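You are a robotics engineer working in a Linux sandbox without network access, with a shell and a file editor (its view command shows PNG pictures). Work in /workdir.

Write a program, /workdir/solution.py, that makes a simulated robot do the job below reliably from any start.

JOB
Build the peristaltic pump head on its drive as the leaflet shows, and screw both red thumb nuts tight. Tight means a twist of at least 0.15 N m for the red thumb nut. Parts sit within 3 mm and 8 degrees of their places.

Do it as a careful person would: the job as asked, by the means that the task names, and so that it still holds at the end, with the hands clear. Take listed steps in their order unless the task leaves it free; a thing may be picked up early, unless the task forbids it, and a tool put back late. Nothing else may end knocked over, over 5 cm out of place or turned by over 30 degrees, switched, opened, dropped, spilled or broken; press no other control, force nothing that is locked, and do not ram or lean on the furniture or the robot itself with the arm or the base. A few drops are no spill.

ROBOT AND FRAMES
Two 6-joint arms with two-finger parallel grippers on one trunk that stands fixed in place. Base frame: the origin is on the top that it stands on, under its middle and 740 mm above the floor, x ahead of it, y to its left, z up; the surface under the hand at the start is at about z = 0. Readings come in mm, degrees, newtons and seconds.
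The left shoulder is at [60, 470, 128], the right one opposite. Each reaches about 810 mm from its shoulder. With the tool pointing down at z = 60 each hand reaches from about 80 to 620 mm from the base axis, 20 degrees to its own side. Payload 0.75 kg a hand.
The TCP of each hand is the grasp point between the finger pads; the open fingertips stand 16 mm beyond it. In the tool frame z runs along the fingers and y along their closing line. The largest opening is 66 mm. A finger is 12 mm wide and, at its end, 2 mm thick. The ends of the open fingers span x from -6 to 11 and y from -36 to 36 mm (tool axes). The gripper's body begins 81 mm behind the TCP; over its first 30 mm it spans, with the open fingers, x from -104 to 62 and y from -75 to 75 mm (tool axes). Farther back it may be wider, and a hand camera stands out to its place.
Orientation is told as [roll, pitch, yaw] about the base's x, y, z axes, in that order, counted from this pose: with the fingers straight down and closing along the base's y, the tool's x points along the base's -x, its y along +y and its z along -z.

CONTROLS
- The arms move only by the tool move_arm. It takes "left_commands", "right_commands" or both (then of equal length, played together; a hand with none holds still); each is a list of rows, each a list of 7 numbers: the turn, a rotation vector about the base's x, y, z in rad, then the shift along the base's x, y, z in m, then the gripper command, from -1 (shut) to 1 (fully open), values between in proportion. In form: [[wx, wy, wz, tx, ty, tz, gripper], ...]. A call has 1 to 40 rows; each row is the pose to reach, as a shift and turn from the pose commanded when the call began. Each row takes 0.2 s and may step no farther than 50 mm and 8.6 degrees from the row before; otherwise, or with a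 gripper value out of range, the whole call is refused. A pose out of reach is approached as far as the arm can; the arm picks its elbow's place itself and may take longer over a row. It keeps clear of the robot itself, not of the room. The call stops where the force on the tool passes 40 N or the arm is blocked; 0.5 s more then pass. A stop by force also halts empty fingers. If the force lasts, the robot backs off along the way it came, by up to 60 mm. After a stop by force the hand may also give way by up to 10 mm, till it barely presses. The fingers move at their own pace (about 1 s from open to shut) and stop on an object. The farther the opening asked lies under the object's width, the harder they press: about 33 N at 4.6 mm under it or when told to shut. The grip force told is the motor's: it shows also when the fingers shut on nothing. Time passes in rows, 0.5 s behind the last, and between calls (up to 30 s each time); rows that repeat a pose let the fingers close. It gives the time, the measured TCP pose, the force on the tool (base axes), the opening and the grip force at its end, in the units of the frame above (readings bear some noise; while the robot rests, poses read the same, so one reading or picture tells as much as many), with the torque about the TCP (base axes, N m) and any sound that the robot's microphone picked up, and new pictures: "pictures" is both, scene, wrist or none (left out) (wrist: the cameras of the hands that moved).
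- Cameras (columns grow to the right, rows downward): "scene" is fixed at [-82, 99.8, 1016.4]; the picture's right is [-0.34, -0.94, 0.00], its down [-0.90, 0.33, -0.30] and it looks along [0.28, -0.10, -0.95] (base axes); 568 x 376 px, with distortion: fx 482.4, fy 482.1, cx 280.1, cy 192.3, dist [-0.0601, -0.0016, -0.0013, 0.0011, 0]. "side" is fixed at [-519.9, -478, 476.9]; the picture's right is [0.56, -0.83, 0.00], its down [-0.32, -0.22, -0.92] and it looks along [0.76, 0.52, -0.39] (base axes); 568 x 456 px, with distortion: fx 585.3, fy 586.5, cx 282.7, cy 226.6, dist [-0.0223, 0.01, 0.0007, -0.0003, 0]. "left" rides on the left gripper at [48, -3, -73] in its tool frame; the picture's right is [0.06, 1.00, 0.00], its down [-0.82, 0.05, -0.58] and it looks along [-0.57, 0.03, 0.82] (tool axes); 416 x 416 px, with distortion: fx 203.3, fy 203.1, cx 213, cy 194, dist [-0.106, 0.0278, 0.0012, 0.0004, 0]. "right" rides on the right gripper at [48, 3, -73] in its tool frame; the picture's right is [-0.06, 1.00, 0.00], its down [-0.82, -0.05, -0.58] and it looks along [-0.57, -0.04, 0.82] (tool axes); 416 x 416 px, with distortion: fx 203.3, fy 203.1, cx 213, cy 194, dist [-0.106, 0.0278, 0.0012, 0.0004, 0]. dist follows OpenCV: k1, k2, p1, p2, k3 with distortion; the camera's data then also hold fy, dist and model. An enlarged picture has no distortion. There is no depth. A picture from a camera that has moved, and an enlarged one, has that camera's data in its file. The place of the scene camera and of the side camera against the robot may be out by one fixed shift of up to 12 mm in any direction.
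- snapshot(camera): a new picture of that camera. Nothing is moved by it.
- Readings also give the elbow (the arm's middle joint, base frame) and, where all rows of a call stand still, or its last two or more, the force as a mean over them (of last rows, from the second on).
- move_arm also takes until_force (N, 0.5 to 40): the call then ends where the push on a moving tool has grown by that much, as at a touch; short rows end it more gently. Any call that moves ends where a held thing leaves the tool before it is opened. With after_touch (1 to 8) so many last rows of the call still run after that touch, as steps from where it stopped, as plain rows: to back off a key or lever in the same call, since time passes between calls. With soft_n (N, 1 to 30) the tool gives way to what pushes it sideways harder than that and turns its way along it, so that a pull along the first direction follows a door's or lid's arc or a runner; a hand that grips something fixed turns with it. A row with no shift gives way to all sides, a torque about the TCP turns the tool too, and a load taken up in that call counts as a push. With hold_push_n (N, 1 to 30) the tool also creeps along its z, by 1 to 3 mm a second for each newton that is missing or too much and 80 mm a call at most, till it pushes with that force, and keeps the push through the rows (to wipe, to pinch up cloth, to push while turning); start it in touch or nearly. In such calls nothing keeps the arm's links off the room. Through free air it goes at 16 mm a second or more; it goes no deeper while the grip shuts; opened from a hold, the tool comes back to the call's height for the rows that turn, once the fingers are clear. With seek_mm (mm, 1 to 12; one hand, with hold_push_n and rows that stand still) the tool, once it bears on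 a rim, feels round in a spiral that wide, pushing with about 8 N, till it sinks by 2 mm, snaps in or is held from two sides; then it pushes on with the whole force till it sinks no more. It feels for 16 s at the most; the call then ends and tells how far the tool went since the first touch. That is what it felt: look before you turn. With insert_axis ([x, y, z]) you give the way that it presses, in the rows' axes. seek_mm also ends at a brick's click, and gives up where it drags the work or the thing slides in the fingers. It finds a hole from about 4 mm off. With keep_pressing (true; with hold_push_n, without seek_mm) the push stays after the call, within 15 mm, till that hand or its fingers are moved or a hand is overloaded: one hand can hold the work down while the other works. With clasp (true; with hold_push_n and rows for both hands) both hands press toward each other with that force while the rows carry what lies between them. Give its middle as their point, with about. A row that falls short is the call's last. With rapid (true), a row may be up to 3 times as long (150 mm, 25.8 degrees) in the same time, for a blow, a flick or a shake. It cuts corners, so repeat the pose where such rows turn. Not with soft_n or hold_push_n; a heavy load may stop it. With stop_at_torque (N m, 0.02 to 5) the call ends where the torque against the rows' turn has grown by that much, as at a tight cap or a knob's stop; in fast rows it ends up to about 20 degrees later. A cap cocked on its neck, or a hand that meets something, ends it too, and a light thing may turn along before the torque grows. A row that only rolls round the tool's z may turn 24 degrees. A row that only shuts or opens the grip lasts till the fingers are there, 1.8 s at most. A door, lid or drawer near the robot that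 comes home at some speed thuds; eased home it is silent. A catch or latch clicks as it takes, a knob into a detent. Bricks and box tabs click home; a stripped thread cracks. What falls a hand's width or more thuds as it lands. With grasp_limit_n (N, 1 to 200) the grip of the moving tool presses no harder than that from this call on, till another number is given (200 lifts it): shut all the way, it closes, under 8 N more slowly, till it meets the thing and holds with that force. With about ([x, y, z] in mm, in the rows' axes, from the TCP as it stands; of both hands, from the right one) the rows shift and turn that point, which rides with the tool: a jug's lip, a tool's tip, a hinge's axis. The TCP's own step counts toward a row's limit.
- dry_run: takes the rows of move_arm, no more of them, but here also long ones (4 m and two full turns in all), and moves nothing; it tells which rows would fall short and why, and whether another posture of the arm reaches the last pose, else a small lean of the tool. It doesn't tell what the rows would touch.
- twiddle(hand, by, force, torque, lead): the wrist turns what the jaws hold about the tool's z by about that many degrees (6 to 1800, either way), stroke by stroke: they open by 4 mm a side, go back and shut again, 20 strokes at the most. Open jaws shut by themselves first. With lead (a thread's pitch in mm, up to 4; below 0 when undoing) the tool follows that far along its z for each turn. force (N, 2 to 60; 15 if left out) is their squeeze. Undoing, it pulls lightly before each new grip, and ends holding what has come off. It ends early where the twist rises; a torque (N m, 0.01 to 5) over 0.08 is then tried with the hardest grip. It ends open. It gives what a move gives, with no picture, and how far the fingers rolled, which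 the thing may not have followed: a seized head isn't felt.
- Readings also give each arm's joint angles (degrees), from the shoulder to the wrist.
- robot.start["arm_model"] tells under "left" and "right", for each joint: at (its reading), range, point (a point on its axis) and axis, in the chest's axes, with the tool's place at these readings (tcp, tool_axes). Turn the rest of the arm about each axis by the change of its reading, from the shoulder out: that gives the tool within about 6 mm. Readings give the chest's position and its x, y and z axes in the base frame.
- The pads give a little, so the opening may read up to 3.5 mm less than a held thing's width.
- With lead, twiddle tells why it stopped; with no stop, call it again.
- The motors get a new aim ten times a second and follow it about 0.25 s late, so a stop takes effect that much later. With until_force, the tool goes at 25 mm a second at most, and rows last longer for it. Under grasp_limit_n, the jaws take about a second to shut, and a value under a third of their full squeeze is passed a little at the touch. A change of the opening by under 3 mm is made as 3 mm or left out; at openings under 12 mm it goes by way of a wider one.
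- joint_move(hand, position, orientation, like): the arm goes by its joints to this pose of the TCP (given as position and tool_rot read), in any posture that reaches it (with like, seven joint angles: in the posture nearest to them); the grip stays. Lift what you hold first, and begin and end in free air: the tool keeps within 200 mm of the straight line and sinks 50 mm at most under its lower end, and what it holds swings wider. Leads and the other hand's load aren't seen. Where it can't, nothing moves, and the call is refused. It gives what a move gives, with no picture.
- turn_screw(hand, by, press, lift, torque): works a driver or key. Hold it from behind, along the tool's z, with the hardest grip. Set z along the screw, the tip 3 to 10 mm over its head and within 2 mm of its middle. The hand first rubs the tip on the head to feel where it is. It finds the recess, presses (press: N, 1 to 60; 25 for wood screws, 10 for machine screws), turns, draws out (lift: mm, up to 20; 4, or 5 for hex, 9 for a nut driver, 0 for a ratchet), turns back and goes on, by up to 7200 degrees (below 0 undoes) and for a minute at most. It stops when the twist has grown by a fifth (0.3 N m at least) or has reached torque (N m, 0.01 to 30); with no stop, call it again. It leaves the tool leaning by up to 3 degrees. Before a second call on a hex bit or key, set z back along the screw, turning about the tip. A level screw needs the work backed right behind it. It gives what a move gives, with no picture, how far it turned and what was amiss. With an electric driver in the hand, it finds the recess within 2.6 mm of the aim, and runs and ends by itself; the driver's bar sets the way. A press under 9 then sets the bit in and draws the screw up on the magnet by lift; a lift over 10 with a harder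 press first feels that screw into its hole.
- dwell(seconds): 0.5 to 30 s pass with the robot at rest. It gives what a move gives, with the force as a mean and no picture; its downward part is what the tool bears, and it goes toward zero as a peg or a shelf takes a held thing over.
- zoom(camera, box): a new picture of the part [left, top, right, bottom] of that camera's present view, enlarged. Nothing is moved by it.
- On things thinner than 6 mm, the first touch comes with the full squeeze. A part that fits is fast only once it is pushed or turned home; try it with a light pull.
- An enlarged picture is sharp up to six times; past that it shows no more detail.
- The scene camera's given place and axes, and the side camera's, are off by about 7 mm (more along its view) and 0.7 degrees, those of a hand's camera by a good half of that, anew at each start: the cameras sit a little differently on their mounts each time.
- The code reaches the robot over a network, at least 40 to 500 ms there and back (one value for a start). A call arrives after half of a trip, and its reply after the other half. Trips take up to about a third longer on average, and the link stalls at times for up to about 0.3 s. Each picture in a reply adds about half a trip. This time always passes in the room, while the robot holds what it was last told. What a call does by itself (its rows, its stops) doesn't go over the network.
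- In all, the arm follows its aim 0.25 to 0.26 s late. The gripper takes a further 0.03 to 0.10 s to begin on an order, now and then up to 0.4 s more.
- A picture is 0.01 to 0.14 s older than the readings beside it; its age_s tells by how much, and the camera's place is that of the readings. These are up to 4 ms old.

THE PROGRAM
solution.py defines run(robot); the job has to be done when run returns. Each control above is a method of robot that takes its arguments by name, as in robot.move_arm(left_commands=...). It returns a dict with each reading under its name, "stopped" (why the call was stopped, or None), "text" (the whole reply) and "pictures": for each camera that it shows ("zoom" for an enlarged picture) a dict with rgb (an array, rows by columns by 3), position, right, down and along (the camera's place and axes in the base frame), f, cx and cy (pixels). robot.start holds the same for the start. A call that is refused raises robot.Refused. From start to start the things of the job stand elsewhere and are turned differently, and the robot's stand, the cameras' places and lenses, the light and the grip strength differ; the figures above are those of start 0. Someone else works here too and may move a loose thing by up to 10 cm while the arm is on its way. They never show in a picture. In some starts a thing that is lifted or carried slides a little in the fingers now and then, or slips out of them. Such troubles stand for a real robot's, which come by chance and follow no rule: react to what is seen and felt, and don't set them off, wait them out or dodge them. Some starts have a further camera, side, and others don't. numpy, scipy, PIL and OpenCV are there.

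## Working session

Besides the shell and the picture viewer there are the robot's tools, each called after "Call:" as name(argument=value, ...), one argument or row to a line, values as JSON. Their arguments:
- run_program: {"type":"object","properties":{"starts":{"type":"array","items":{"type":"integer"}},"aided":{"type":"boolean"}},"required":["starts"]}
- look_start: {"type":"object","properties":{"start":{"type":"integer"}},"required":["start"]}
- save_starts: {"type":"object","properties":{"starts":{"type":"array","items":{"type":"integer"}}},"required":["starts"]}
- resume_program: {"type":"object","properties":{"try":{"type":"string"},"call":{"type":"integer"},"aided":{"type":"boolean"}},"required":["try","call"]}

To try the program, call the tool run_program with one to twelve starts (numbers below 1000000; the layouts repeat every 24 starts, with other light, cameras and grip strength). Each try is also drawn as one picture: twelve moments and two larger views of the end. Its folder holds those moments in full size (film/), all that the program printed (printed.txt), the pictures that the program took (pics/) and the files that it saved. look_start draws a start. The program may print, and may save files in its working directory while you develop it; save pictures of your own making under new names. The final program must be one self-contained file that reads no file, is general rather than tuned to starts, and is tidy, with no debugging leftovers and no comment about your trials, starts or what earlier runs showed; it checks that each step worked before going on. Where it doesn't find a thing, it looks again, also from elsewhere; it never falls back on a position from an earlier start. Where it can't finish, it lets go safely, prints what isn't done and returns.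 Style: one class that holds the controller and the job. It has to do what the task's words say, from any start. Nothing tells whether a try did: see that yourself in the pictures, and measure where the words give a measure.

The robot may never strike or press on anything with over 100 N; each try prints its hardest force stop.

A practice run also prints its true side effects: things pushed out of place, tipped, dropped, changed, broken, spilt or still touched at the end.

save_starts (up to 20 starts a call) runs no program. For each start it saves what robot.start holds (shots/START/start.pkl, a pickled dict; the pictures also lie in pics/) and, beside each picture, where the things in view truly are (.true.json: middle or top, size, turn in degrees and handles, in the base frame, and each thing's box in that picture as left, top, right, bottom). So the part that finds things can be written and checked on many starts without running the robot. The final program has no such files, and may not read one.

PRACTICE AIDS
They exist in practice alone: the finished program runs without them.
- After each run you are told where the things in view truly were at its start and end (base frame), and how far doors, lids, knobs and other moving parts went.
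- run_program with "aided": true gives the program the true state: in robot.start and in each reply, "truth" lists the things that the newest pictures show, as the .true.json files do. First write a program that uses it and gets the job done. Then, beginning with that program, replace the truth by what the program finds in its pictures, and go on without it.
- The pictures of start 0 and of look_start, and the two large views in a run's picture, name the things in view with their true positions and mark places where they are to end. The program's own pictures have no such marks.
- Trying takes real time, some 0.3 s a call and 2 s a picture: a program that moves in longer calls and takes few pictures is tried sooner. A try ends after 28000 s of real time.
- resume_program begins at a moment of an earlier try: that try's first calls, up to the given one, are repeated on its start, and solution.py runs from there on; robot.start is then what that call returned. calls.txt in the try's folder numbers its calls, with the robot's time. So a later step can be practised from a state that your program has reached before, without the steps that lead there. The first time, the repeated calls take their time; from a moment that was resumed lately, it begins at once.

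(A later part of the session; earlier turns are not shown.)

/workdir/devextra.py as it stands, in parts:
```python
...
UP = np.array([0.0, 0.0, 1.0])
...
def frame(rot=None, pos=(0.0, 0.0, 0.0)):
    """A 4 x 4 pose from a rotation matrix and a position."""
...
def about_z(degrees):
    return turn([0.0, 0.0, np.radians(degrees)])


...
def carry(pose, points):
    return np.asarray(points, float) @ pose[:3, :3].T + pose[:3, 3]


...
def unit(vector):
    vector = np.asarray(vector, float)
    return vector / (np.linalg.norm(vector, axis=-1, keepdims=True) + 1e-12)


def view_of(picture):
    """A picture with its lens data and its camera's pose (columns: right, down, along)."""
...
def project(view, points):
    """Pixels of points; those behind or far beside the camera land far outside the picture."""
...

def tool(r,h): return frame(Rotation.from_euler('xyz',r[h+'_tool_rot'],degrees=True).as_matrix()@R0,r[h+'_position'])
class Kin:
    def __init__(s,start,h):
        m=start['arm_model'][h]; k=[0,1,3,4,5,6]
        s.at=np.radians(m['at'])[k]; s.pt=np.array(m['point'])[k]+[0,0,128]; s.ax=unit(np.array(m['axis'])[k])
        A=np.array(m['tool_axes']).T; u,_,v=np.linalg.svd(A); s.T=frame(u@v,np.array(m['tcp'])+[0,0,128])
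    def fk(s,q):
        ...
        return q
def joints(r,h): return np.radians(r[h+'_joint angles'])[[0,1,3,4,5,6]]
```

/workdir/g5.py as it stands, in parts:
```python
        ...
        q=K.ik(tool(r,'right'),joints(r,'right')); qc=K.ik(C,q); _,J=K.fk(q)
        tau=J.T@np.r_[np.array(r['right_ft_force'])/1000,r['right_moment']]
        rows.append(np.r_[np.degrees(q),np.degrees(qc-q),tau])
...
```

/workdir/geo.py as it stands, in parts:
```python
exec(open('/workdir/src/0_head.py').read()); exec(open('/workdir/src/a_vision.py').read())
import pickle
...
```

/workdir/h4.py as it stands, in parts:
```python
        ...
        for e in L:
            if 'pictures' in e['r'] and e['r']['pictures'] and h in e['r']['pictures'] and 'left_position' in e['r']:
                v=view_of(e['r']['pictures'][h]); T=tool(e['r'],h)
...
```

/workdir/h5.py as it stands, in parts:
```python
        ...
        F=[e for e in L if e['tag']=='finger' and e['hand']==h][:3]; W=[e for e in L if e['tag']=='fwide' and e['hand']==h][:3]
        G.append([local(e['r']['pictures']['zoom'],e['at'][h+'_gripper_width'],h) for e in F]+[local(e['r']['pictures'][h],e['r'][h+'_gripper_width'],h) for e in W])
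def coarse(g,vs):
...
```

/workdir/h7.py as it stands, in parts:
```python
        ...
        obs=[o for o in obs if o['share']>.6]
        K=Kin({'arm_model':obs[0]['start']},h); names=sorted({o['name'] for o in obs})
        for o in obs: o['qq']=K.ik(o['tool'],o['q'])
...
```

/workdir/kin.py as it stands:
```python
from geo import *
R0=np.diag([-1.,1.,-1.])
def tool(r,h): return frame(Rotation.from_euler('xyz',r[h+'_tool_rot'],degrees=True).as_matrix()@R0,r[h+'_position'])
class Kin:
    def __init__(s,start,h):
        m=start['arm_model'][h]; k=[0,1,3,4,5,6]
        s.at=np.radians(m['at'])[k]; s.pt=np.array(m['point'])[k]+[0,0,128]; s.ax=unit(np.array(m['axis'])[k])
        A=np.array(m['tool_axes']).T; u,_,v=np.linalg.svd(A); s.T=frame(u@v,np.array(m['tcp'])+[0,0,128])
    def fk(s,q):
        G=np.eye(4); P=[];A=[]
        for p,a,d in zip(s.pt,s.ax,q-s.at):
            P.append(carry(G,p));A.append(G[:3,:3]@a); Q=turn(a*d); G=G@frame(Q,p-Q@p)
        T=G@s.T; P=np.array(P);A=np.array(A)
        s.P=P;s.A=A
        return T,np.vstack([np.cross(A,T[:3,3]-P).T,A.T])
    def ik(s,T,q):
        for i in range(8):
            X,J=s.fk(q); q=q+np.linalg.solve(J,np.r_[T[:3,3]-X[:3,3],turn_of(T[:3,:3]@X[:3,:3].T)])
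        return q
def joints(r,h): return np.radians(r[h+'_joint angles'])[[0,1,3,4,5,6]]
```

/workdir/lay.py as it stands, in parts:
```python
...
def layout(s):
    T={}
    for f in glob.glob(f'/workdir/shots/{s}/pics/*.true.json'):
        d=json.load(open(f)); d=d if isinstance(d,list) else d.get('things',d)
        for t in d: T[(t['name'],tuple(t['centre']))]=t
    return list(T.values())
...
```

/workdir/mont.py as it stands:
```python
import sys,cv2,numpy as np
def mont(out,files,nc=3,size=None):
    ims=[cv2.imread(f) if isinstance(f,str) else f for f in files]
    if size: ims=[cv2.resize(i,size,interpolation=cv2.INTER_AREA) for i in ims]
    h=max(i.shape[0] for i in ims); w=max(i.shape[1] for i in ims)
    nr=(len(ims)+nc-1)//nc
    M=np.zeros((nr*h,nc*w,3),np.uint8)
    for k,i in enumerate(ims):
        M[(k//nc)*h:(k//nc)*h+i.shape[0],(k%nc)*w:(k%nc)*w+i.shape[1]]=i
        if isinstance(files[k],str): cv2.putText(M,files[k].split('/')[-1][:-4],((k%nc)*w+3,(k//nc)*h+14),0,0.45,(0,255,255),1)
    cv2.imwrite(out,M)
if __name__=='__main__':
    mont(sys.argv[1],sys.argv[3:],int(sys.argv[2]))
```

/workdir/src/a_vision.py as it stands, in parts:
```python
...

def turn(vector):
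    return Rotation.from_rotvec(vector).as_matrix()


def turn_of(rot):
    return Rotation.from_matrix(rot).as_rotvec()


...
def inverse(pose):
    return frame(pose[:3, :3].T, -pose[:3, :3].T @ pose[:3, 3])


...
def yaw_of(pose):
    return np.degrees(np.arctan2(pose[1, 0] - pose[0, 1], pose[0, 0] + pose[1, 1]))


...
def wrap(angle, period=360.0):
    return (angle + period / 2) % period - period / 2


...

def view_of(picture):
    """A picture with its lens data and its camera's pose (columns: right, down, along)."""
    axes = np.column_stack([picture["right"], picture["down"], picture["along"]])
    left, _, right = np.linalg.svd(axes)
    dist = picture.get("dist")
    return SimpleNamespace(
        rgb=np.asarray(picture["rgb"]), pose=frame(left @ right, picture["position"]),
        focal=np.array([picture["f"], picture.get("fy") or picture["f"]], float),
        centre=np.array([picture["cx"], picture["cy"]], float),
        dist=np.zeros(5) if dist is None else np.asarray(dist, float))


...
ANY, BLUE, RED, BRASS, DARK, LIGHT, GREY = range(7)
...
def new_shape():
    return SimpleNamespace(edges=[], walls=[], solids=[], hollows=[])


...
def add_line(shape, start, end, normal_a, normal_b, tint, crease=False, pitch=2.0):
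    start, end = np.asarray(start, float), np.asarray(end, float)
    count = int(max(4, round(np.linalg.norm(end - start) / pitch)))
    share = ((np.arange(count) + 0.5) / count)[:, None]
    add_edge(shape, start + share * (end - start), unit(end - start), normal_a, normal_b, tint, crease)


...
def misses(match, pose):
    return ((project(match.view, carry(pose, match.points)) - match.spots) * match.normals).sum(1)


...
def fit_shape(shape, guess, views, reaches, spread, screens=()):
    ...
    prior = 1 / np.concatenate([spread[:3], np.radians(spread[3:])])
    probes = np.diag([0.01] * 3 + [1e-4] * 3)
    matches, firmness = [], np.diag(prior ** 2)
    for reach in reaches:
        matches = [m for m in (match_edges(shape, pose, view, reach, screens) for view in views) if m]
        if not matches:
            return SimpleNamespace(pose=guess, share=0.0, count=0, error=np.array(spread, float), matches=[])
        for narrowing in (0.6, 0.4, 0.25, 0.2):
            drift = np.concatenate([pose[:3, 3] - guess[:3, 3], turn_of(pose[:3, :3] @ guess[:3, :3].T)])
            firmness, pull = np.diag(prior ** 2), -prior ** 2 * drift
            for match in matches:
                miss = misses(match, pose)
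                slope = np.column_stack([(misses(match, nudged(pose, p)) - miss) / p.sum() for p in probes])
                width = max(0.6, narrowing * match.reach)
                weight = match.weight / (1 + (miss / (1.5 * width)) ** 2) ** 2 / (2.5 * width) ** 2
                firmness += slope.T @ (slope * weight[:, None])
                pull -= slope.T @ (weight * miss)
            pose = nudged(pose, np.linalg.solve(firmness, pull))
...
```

View /tmp/m.png

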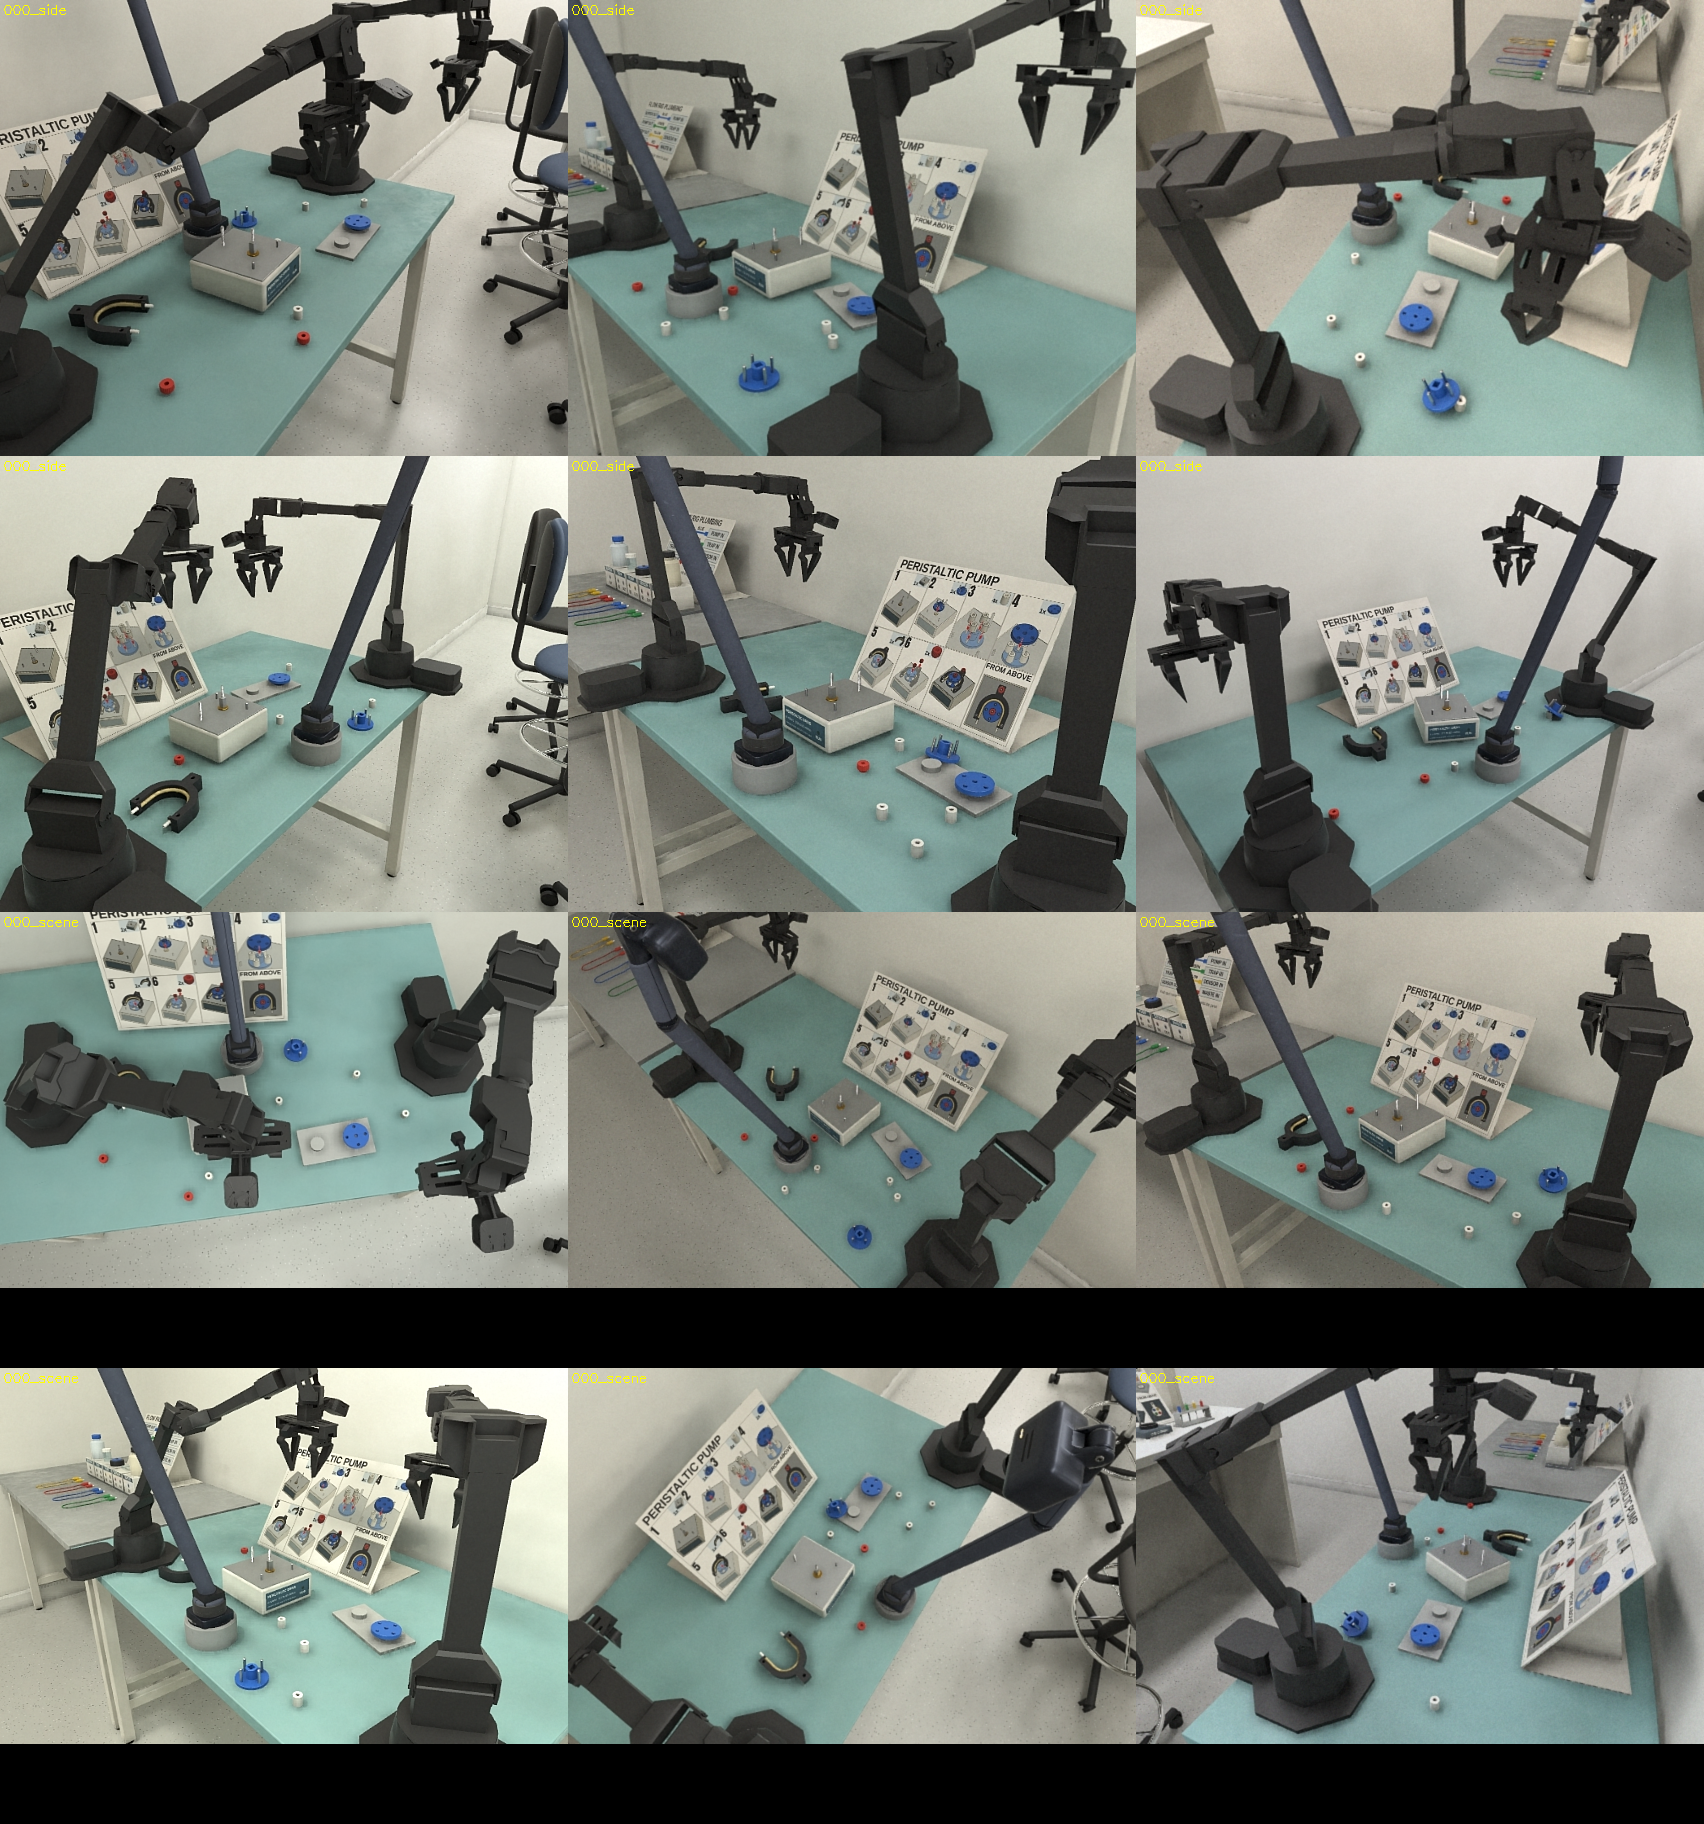

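```bash
cd /workdir && export OMP_NUM_THREADS=1 && cat > h10.py <<'E'
from kin import *
from lay import layout
ims=[]
def circ(c,r,n=UP):
    a=np.linspace(0,2*np.pi,40); e=unit(np.cross(n,[0,1,.01])); f=np.cross(unit(n),e); return np.array(c)+r*(np.outer(np.cos(a),e)+np.outer(np.sin(a),f))
for s,cam in ((10,'side'),(14,'side'),(23,'scene'),(11,'side')):
    st=pickle.load(open(f'shots/{s}/start.pkl','rb')); v=view_of(st['pictures'][cam]); k=1.6
    im=cv2.resize(v.rgb[...,::-1],None,fx=k,fy=k,interpolation=cv2.INTER_CUBIC)
    def pl(P,c=(0,255,255)): cv2.polylines(im,[np.round((project(v,np.array(P,float))+.5)*k).astype(np.int32)],False,c,1,cv2.LINE_AA)
    pl(circ([0,0,0],45));pl(circ([0,0,45],45));pl(circ([0,0,100],32))
    a,b=np.array([0,0,90.]),np.array([-190,0,500.])
    for t in np.linspace(0,1,6): pl(circ(a+t*(b-a),20,b-a),(0,0,255))
    for sg in (1,-1): pl(circ([60,470*sg,15],110)); pl(circ([60,470*sg,80],70))
    for t in layout(s):
        if 'leaflet' in t['name']:
            P=frame(about_z(t['yaw']),[*t['centre'][:2],0]); pl(carry(P,[[-210,-96,0],[210,-96,0],[210,40,265],[-210,40,265],[-210,-96,0],[-210,96,0],[210,96,0],[210,-96,0]]),(0,255,0))
    ims.append(im)
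mont('/tmp/m.png',ims,2)
E
python3 h10.py
```

```text
(no output)
```

View /tmp/m.png

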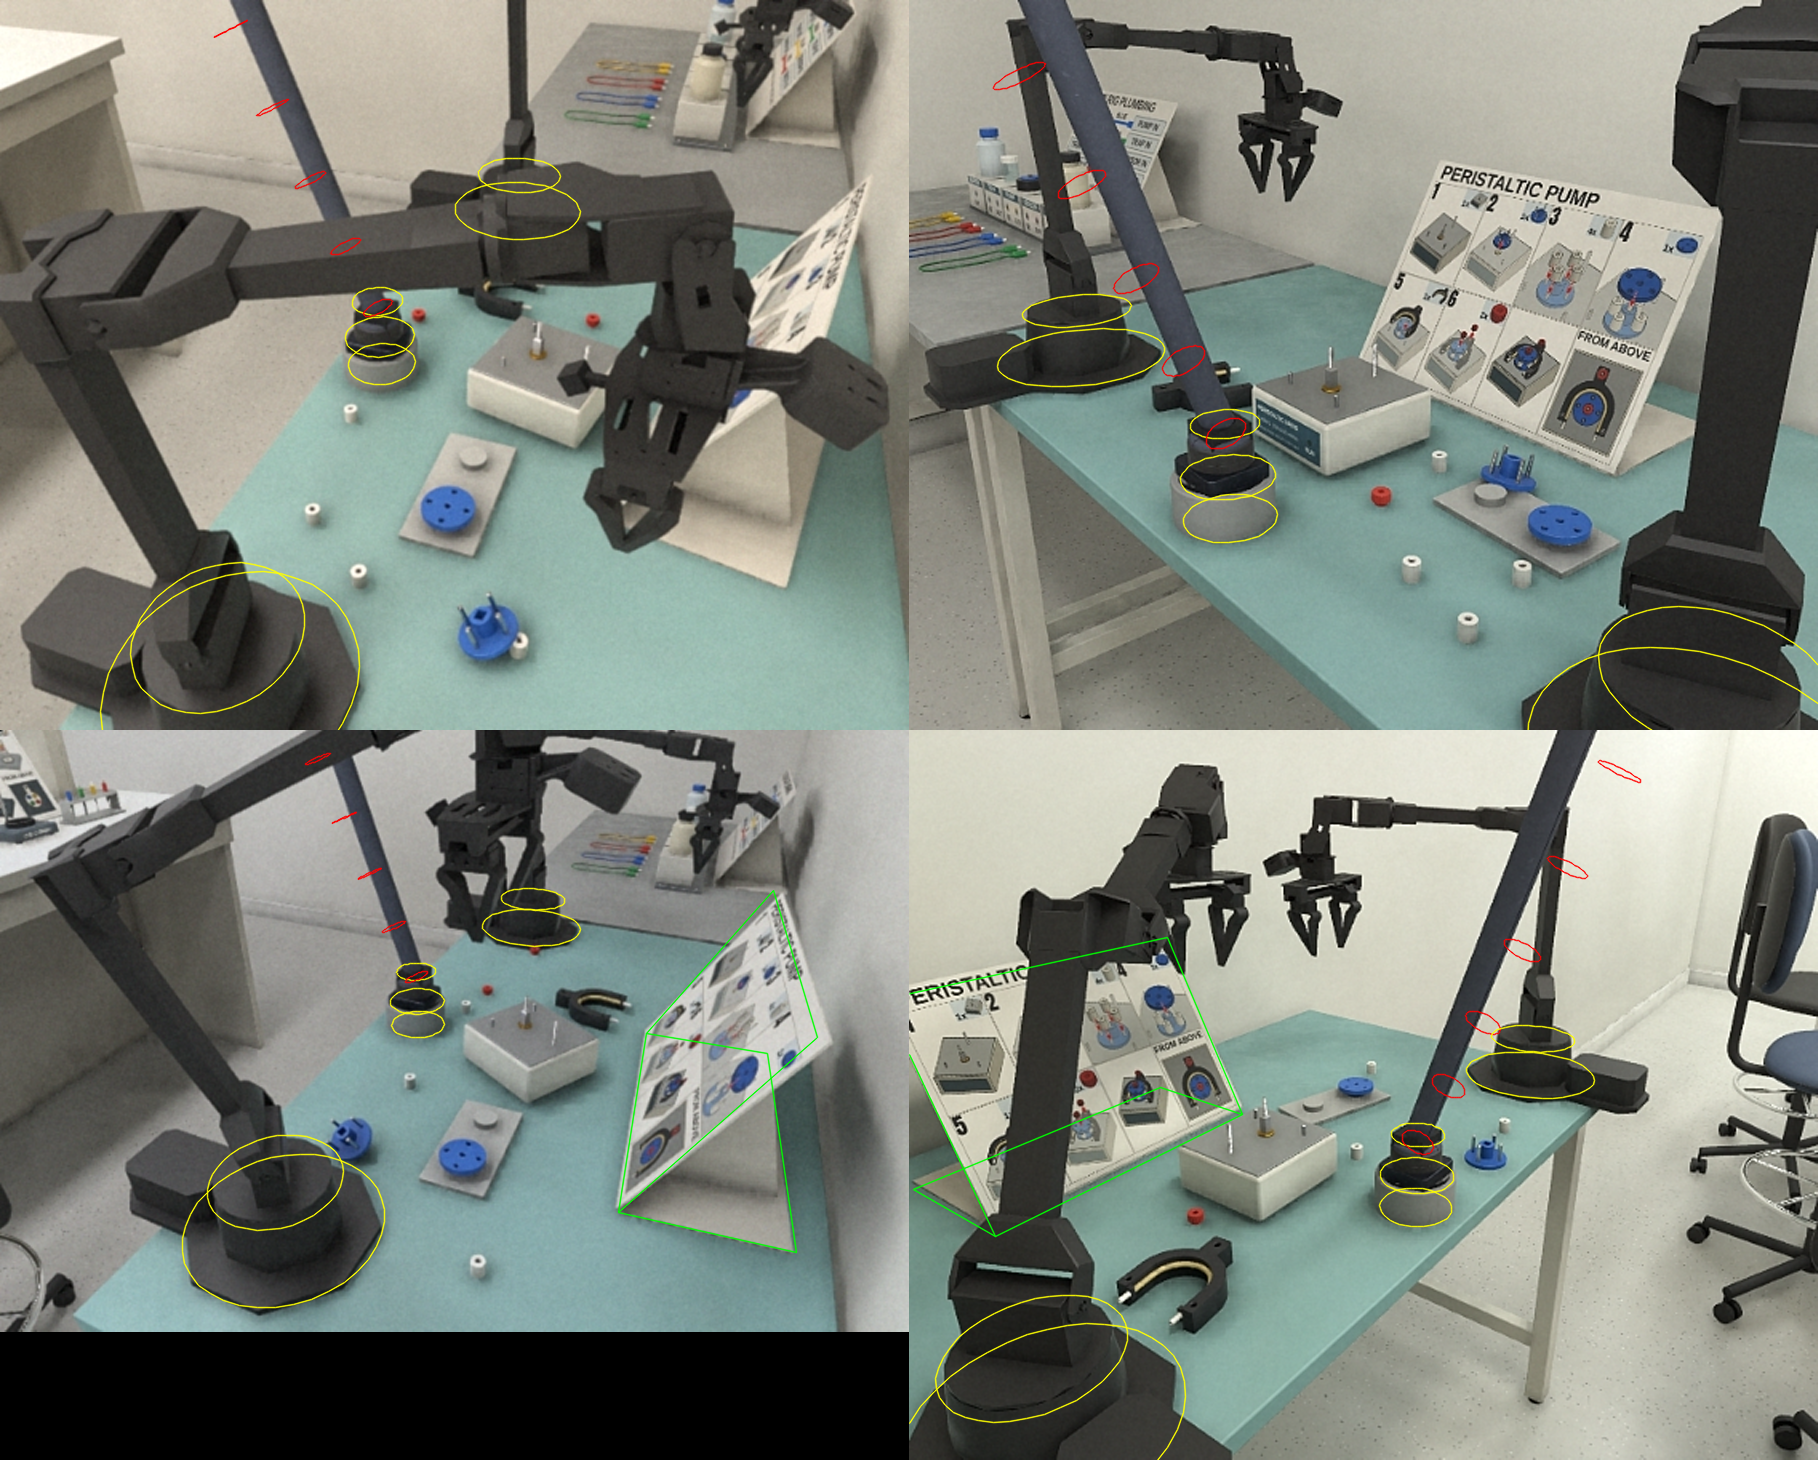

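```bash
cd /workdir && export OMP_NUM_THREADS=1
cat > src/c_arms.py <<'E'


# ---------------------------------------------------------------- the arms

FINGERTIP, PAD, FULL_OPENING = 16.0, 3.9, 66.0       # tool z of the tips, tool x of their middle
DOWN = np.diag([-1.0, 1.0, -1.0])
# How far an arm may differ from its readings: six joints, its foot's shift and its foot's tilt.
ARM_SPREAD = np.concatenate([np.radians([1.5, 0.7, 0.7, 3.5, 2.5, 3.0]), [6.0, 4.0, 1.5], np.radians([0.35, 0.35])])


def new_arm(name, start):
    model = start["arm_model"][name]
    chest = frame(np.array(start["chest axes"], float).T, start["chest position"])
    moving = [i for i, (low, high) in enumerate(model["range"]) if high > low]
    points = carry(chest, np.array(model["point"])[moving])
    tool = chest @ frame(Rotation.from_matrix(np.array(model["tool_axes"]).T).as_matrix(), model["tcp"])
    shoulder, elbow, wrist = points[1], points[2], points[4]
    arm = SimpleNamespace(
        name=name, side=np.sign(shoulder[1]), moving=moving, rest=np.radians(model["at"])[moving], points=points,
        axes=unit(np.array(model["axis"])[moving] @ chest[:3, :3].T), tool=tool, shoulder=shoulder,
        upper=np.linalg.norm(elbow - shoulder), fore=np.linalg.norm(wrist - elbow),
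        hand=np.linalg.norm(tool[:3, 3] - wrist), errors=np.zeros(len(ARM_SPREAD)), asked=FULL_OPENING, load=None)
    take_readings(arm, start)
    arm.mount = inverse(arm.read) @ view_of(start["pictures"][name]).pose
    arm.lens = view_of(start["pictures"][name])
    return arm


def take_readings(arm, reply):
    rot = Rotation.from_euler("xyz", reply[arm.name + "_tool_rot"], degrees=True).as_matrix() @ DOWN
    arm.read = frame(rot, reply[arm.name + "_position"])
    arm.joints = solve(arm, arm.read, np.radians(reply[arm.name + "_joint angles"])[arm.moving])
    arm.opening = reply[arm.name + "_gripper_width"]
    arm.force = np.array(reply[arm.name + "_ft_force"], float)


def forward(arm, joints):
    """The tool's pose at these joint angles, and how it moves with each of them."""
    chain, points, axes = np.eye(4), [], []
    for point, axis, angle in zip(arm.points, arm.axes, joints - arm.rest):
        points.append(chain[:3, :3] @ point + chain[:3, 3])
        axes.append(chain[:3, :3] @ axis)
        rot = turn(axis * angle)
        chain = chain @ frame(rot, point - rot @ point)
    pose = chain @ arm.tool
    return pose, np.vstack([np.cross(axes, pose[:3, 3] - np.array(points)).T, np.transpose(axes)])


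def solve(arm, pose, joints):
    """The joint angles near the given ones that put the tool at a pose."""
    lengths = np.array([1, 1, 1, 200, 200, 200.0])
    for _ in range(12):
        now, slope = forward(arm, joints)
        miss, slope = gap(now, pose) * lengths, slope * lengths[:, None]
        if np.abs(miss).max() < 0.01:
            break
        joints = joints + np.clip(np.linalg.solve(slope.T @ slope + 25 * np.eye(6), slope.T @ miss), -0.3, 0.3)
    return joints


def foot_error(arm, errors):
    rot = turn([errors[9], errors[10], 0.0])
    return frame(rot, arm.shoulder - rot @ arm.shoulder + errors[6:9])


def true_pose(arm, joints=None, errors=None):
    """Where the tool really is at these joint readings."""
    joints = arm.joints if joints is None else joints
    errors = arm.errors if errors is None else errors
    return foot_error(arm, errors) @ forward(arm, joints + errors[:6])[0]


def as_read(arm, poses):
    """What the readings will say along a path of true poses."""
    joints, readings = arm.joints + arm.errors[:6], []
    for pose in poses:
        joints = solve(arm, inverse(foot_error(arm, arm.errors)) @ pose, joints)
        readings.append(forward(arm, joints - arm.errors[:6])[0])
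    return readings


def posture(arm, pose):
    """How the arm stands, elbow up, with its tool at a pose (mm and degrees)."""
    shoulder = arm.shoulder + arm.errors[6:9]
    wrist = pose[:3, 3] - arm.hand * pose[:3, 2]
    reach = wrist - shoulder
    span, heading = np.linalg.norm(reach), np.arctan2(reach[1], reach[0])
    across = np.array([-np.sin(heading), np.cos(heading), 0.0])
    raised = np.arccos(np.clip((arm.upper ** 2 + span ** 2 - arm.fore ** 2) / (2 * arm.upper * span), -1, 1))
    elbow = shoulder + turn(-raised * across) @ reach * arm.upper / span
    forearm = unit(wrist - elbow)
    hinge = unit(cross(forearm, pose[:3, 2]))
    return SimpleNamespace(
        shoulder=shoulder, elbow=elbow, wrist=wrist, span=span, heading=np.degrees(heading),
        bend=np.degrees(np.arccos(np.clip(forearm @ pose[:3, 2], -1, 1))),
        twist=np.degrees(np.arccos(np.clip(hinge @ across, -1, 1))),
        roll=np.degrees(np.arctan2(hinge @ pose[:3, 0], hinge @ pose[:3, 1])))


def strain(arm, pose):
    """How awkward a pose is for an arm: 0 is easy, and infinite is out of its reach."""
    stand = posture(arm, pose)
    spare = arm.upper + arm.fore - stand.span
    if spare < 12 or stand.span < 130 or not 15 < stand.bend < 119 or stand.twist > 75 or abs(stand.roll) > 158:
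        return np.inf
    return (max(0.0, 45 - spare) / 12) ** 2 + (max(0.0, abs(stand.roll) - 100) / 40) ** 2 + (stand.twist / 45) ** 2


def tool_pose(position, yaw, swing=(0.0, 0.0, 0.0)):
    return frame(turn(swing) @ about_z(yaw) @ DOWN, position)


def glide(arm, start, goal, pace=30.0):
    """Poses along a straight line; the hand turns whichever way its wrist allows."""
    ends = []
    for pose in (start, goal):
        swing, stand = swing_between(-UP, pose[:3, 2]), posture(arm, pose)
        yaw = yaw_of(turn(-swing) @ pose[:3, :3] @ DOWN)
        heading = wrap(stand.heading + 90 * arm.side) - 90 * arm.side
        ends.append(np.concatenate([pose[:3, 3], swing, [heading + stand.roll + wrap(yaw - heading - stand.roll)]]))
    change = ends[1] - ends[0]
    count = max(np.linalg.norm(change[:3]) / pace, (np.degrees(np.linalg.norm(change[3:6])) + abs(change[6])) / 7)
    count = max(1, int(np.ceil(count)))
    return [tool_pose(at[:3], at[6], at[3:6]) for at in (ends[0] + change * (i + 1) / count for i in range(count))]


def finger_shape(opening):
    """The outline of the two fingers as the hand's camera sees it, in the tool's frame."""
    shape, sight = new_shape(), np.array([-4.0, 0.0, 9.0])
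    for side in (1, -1):
        near, far, root, outer, flank = ((x, side * (opening / 2 + y), z) for x, y, z in (
            (8.8, -0.05, 16), (-1.0, -0.15, 15.8), (-21.2, 5.55, -40), (8.8, 1.75, 16), (11.6, 7.85, 2)))
        for start, end, out, pitch in ((near, far, (0, -side, 0), 1.0), (far, root, (0, -side, 0), 2.0),
                                       (outer, flank, (1, 0, 0), 1.0)):
            step = unit(np.subtract(end, start))
            add_line(shape, start + step, end - step, out + sight, out - sight, DARK, pitch=pitch)
    return shape
E
python3 - <<'E'
s=open('/workdir/src/a_vision.py').read()
s=s.replace('''def turn(vector):
    return Rotation.from_rotvec(vector).as_matrix()
''','''def turn(vector):
    return cv2.Rodrigues(np.array(vector, float))[0]
''')
s=s.replace('''def view_of(picture):''','''def cross(a, b):
    return np.array([a[1] * b[2] - a[2] * b[1], a[2] * b[0] - a[0] * b[2], a[0] * b[1] - a[1] * b[0]])


def swing_between(start, end):
    """The shortest turn from one direction to another."""
    axis = cross(start, end)
    return unit(axis) * np.arctan2(np.linalg.norm(axis), np.dot(start, end))


def gap(start, end):
    """The shift and the turn from one pose to another."""
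    return np.concatenate([end[:3, 3] - start[:3, 3], turn_of(end[:3, :3] @ start[:3, :3].T)])


def view_of(picture):''')
s=s.replace("drift = np.concatenate([pose[:3, 3] - guess[:3, 3], turn_of(pose[:3, :3] @ guess[:3, :3].T)])\n            firmness, pull = np.diag(prior ** 2), -prior ** 2 * drift","firmness, pull = np.diag(prior ** 2), -prior ** 2 * gap(guess, pose)")
open('/workdir/src/a_vision.py','w').write(s)
E
cat > lib.py <<'E'
import glob,pickle,time,sys
for _f in sorted(glob.glob('/workdir/src/*.py')): exec(compile(open(_f).read(),_f,'exec'))
from mont import mont
np.set_printoptions(precision=2,suppress=True,linewidth=200)
def draw(view,fit,k=2,base=None):
    im=cv2.resize(view.rgb[...,::-1],None,fx=k,fy=k,interpolation=cv2.INTER_CUBIC) if base is None else base
    for m in fit.matches:
        if m.view is not view: continue
        u=project(view,carry(fit.pose,m.points)); ms=misses(m,fit.pose)
        for p,e,w in zip(u,ms,m.weight):
            c=(0,255,0) if abs(e)<1.3 and w>0.25 else (0,0,255)
            cv2.circle(im,(int(round((p[0]+.5)*k*4-2)),int(round((p[1]+.5)*k*4-2))),4,c,-1,cv2.LINE_AA,2)
    return im
E
cat > t1.py <<'E'
from lib import *
L=pickle.load(open('runs/006_start6/log.pkl','rb'))
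for h in ('left','right'):
    a=new_arm(h,L[0]['r']); print(a.upper,a.fore,a.hand,a.shoulder)
    for e in L[::1]:
        if e['tag'].startswith('view') and e['hand']==h:
            take_readings(a,e['r']); p=posture(a,a.read); print(np.degrees(a.joints),round(p.heading,1),round(p.bend,1),round(p.twist,1),round(p.roll,1),p.elbow,e['r'][h+'_elbow'])
        if e['tag'].startswith('zoom_') and e['hand']==h:
            print('   zoom rot',np.degrees(gap(a.read@a.mount,view_of(e['r']['pictures']['zoom']).pose)[3:]))
t=time.time(); g=glide(a,a.read,tool_pose([100,-300,200],150)); r=as_read(a,g); print(len(g),time.time()-t,gap(g[-1],r[-1]),[round(posture(a,x).roll) for x in g])
t=time.time(); [strain(a,a.read) for i in range(1000)]; print(time.time()-t)
E
python3 t1.py
```

```text
305.92986135936974 300.0176382886426 199.8078326796154 [ 60.09 469.89 127.9 ]
[68.57  7.83 87.71 -0.01 83.62 72.73] -68.6 83.6 0.1 -72.8 [ 96.55 376.91 417.07] [96.1, 377.0, 417.1]
   zoom rot [-0.02  0.02  0.  ]
   zoom rot [ 0.01  0.03 -0.01]
[60.51  0.53 97.76  0.1  82.15 -0.44] -60.5 82.1 0.1 0.4 [ 90.72 415.7  427.43] [91.0, 416.0, 426.8]
   zoom rot [-0.   -0.07 -0.02]
   zoom rot [-0.01 -0.07 -0.02]
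[ 52.48   7.89  87.77   0.44  83.9  -73.2 ] -52.5 83.9 0.5 73.2 [121.04 390.51 417.  ] [120.9, 390.0, 417.0]
   zoom rot [-0.03 -0.12 -0.04]
   zoom rot [-0.02 -0.11 -0.04]
[ 86.18 -36.08 140.33   0.21  76.26  85.5 ] -86.2 76.3 0.2 -85.6 [ 51.62 598.19 405.5 ] [51.1, 598.0, 406.0]
   zoom rot [-0.07 -0.01 -0.  ]
[ 64.93 -47.59 145.68   0.4   82.26  -0.86] -65.0 82.2 0.4 0.8 [-16.74 634.33 374.17] [-17.2, 634.1, 374.0]
   zoom rot [-0.01 -0.06 -0.06]
[ 45.16 -36.33 139.61   0.41  75.89 -85.97] -45.1 75.9 0.5 86.0 [-31.49 561.95 404.9 ] [-30.9, 562.0, 404.7]
   zoom rot [-0.09 -0.05 -0.07]
305.8551493004282 299.99498824793585 199.7188774259999 [  59.91 -470.11  127.9 ]
[110.58 -17.24 131.81  -0.06  65.42  75.44] 110.6 65.4 0.1 75.5 [  71.17 -500.09  432.07] [71.2, -500.0, 431.9]
   zoom rot [-0.1   0.02  0.05]
[100.37 -23.54 136.88   0.    67.1    0.2 ] 100.4 67.1 0.0 0.3 [  71.64 -534.38  426.7 ] [72.0, -533.8, 427.1]
   zoom rot [ 0.06 -0.02  0.02]
[ 89.35 -17.25 130.69   0.32  66.28 -75.84] 89.3 66.3 0.4 -75.8 [  59.51 -502.25  432.06] [60.1, -501.9, 432.0]
   zoom rot [ 0.2  -0.26  0.08]
[ 75.53 -21.6  133.65  -0.11  67.72  76.3 ] 75.5 67.7 0.2 76.4 [  46.16 -523.42  428.76] [46.1, -523.2, 429.1]
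   zoom rot [ 0.01 -0.01  0.03]
[ 64.14 -28.15 138.9    0.1   69.5   -0.66] 64.1 69.5 0.1 -0.6 [  20.99 -550.35  420.47] [21.1, -549.7, 421.0]
   zoom rot [ 0.01 -0.01  0.  ]
[ 53.3  -21.57 133.17   0.27  67.92 -76.66] 53.2 67.9 0.3 -76.7 [  27.03 -514.14  428.78] [27.1, -514.1, 429.0]
   zoom rot [ 0.01 -0.06 -0.02]
5 0.005990028381347656 [-0.01  0.   -0.    0.    0.    0.  ] [-77, -77, -76, -75, -73]
0.061296701431274414
```

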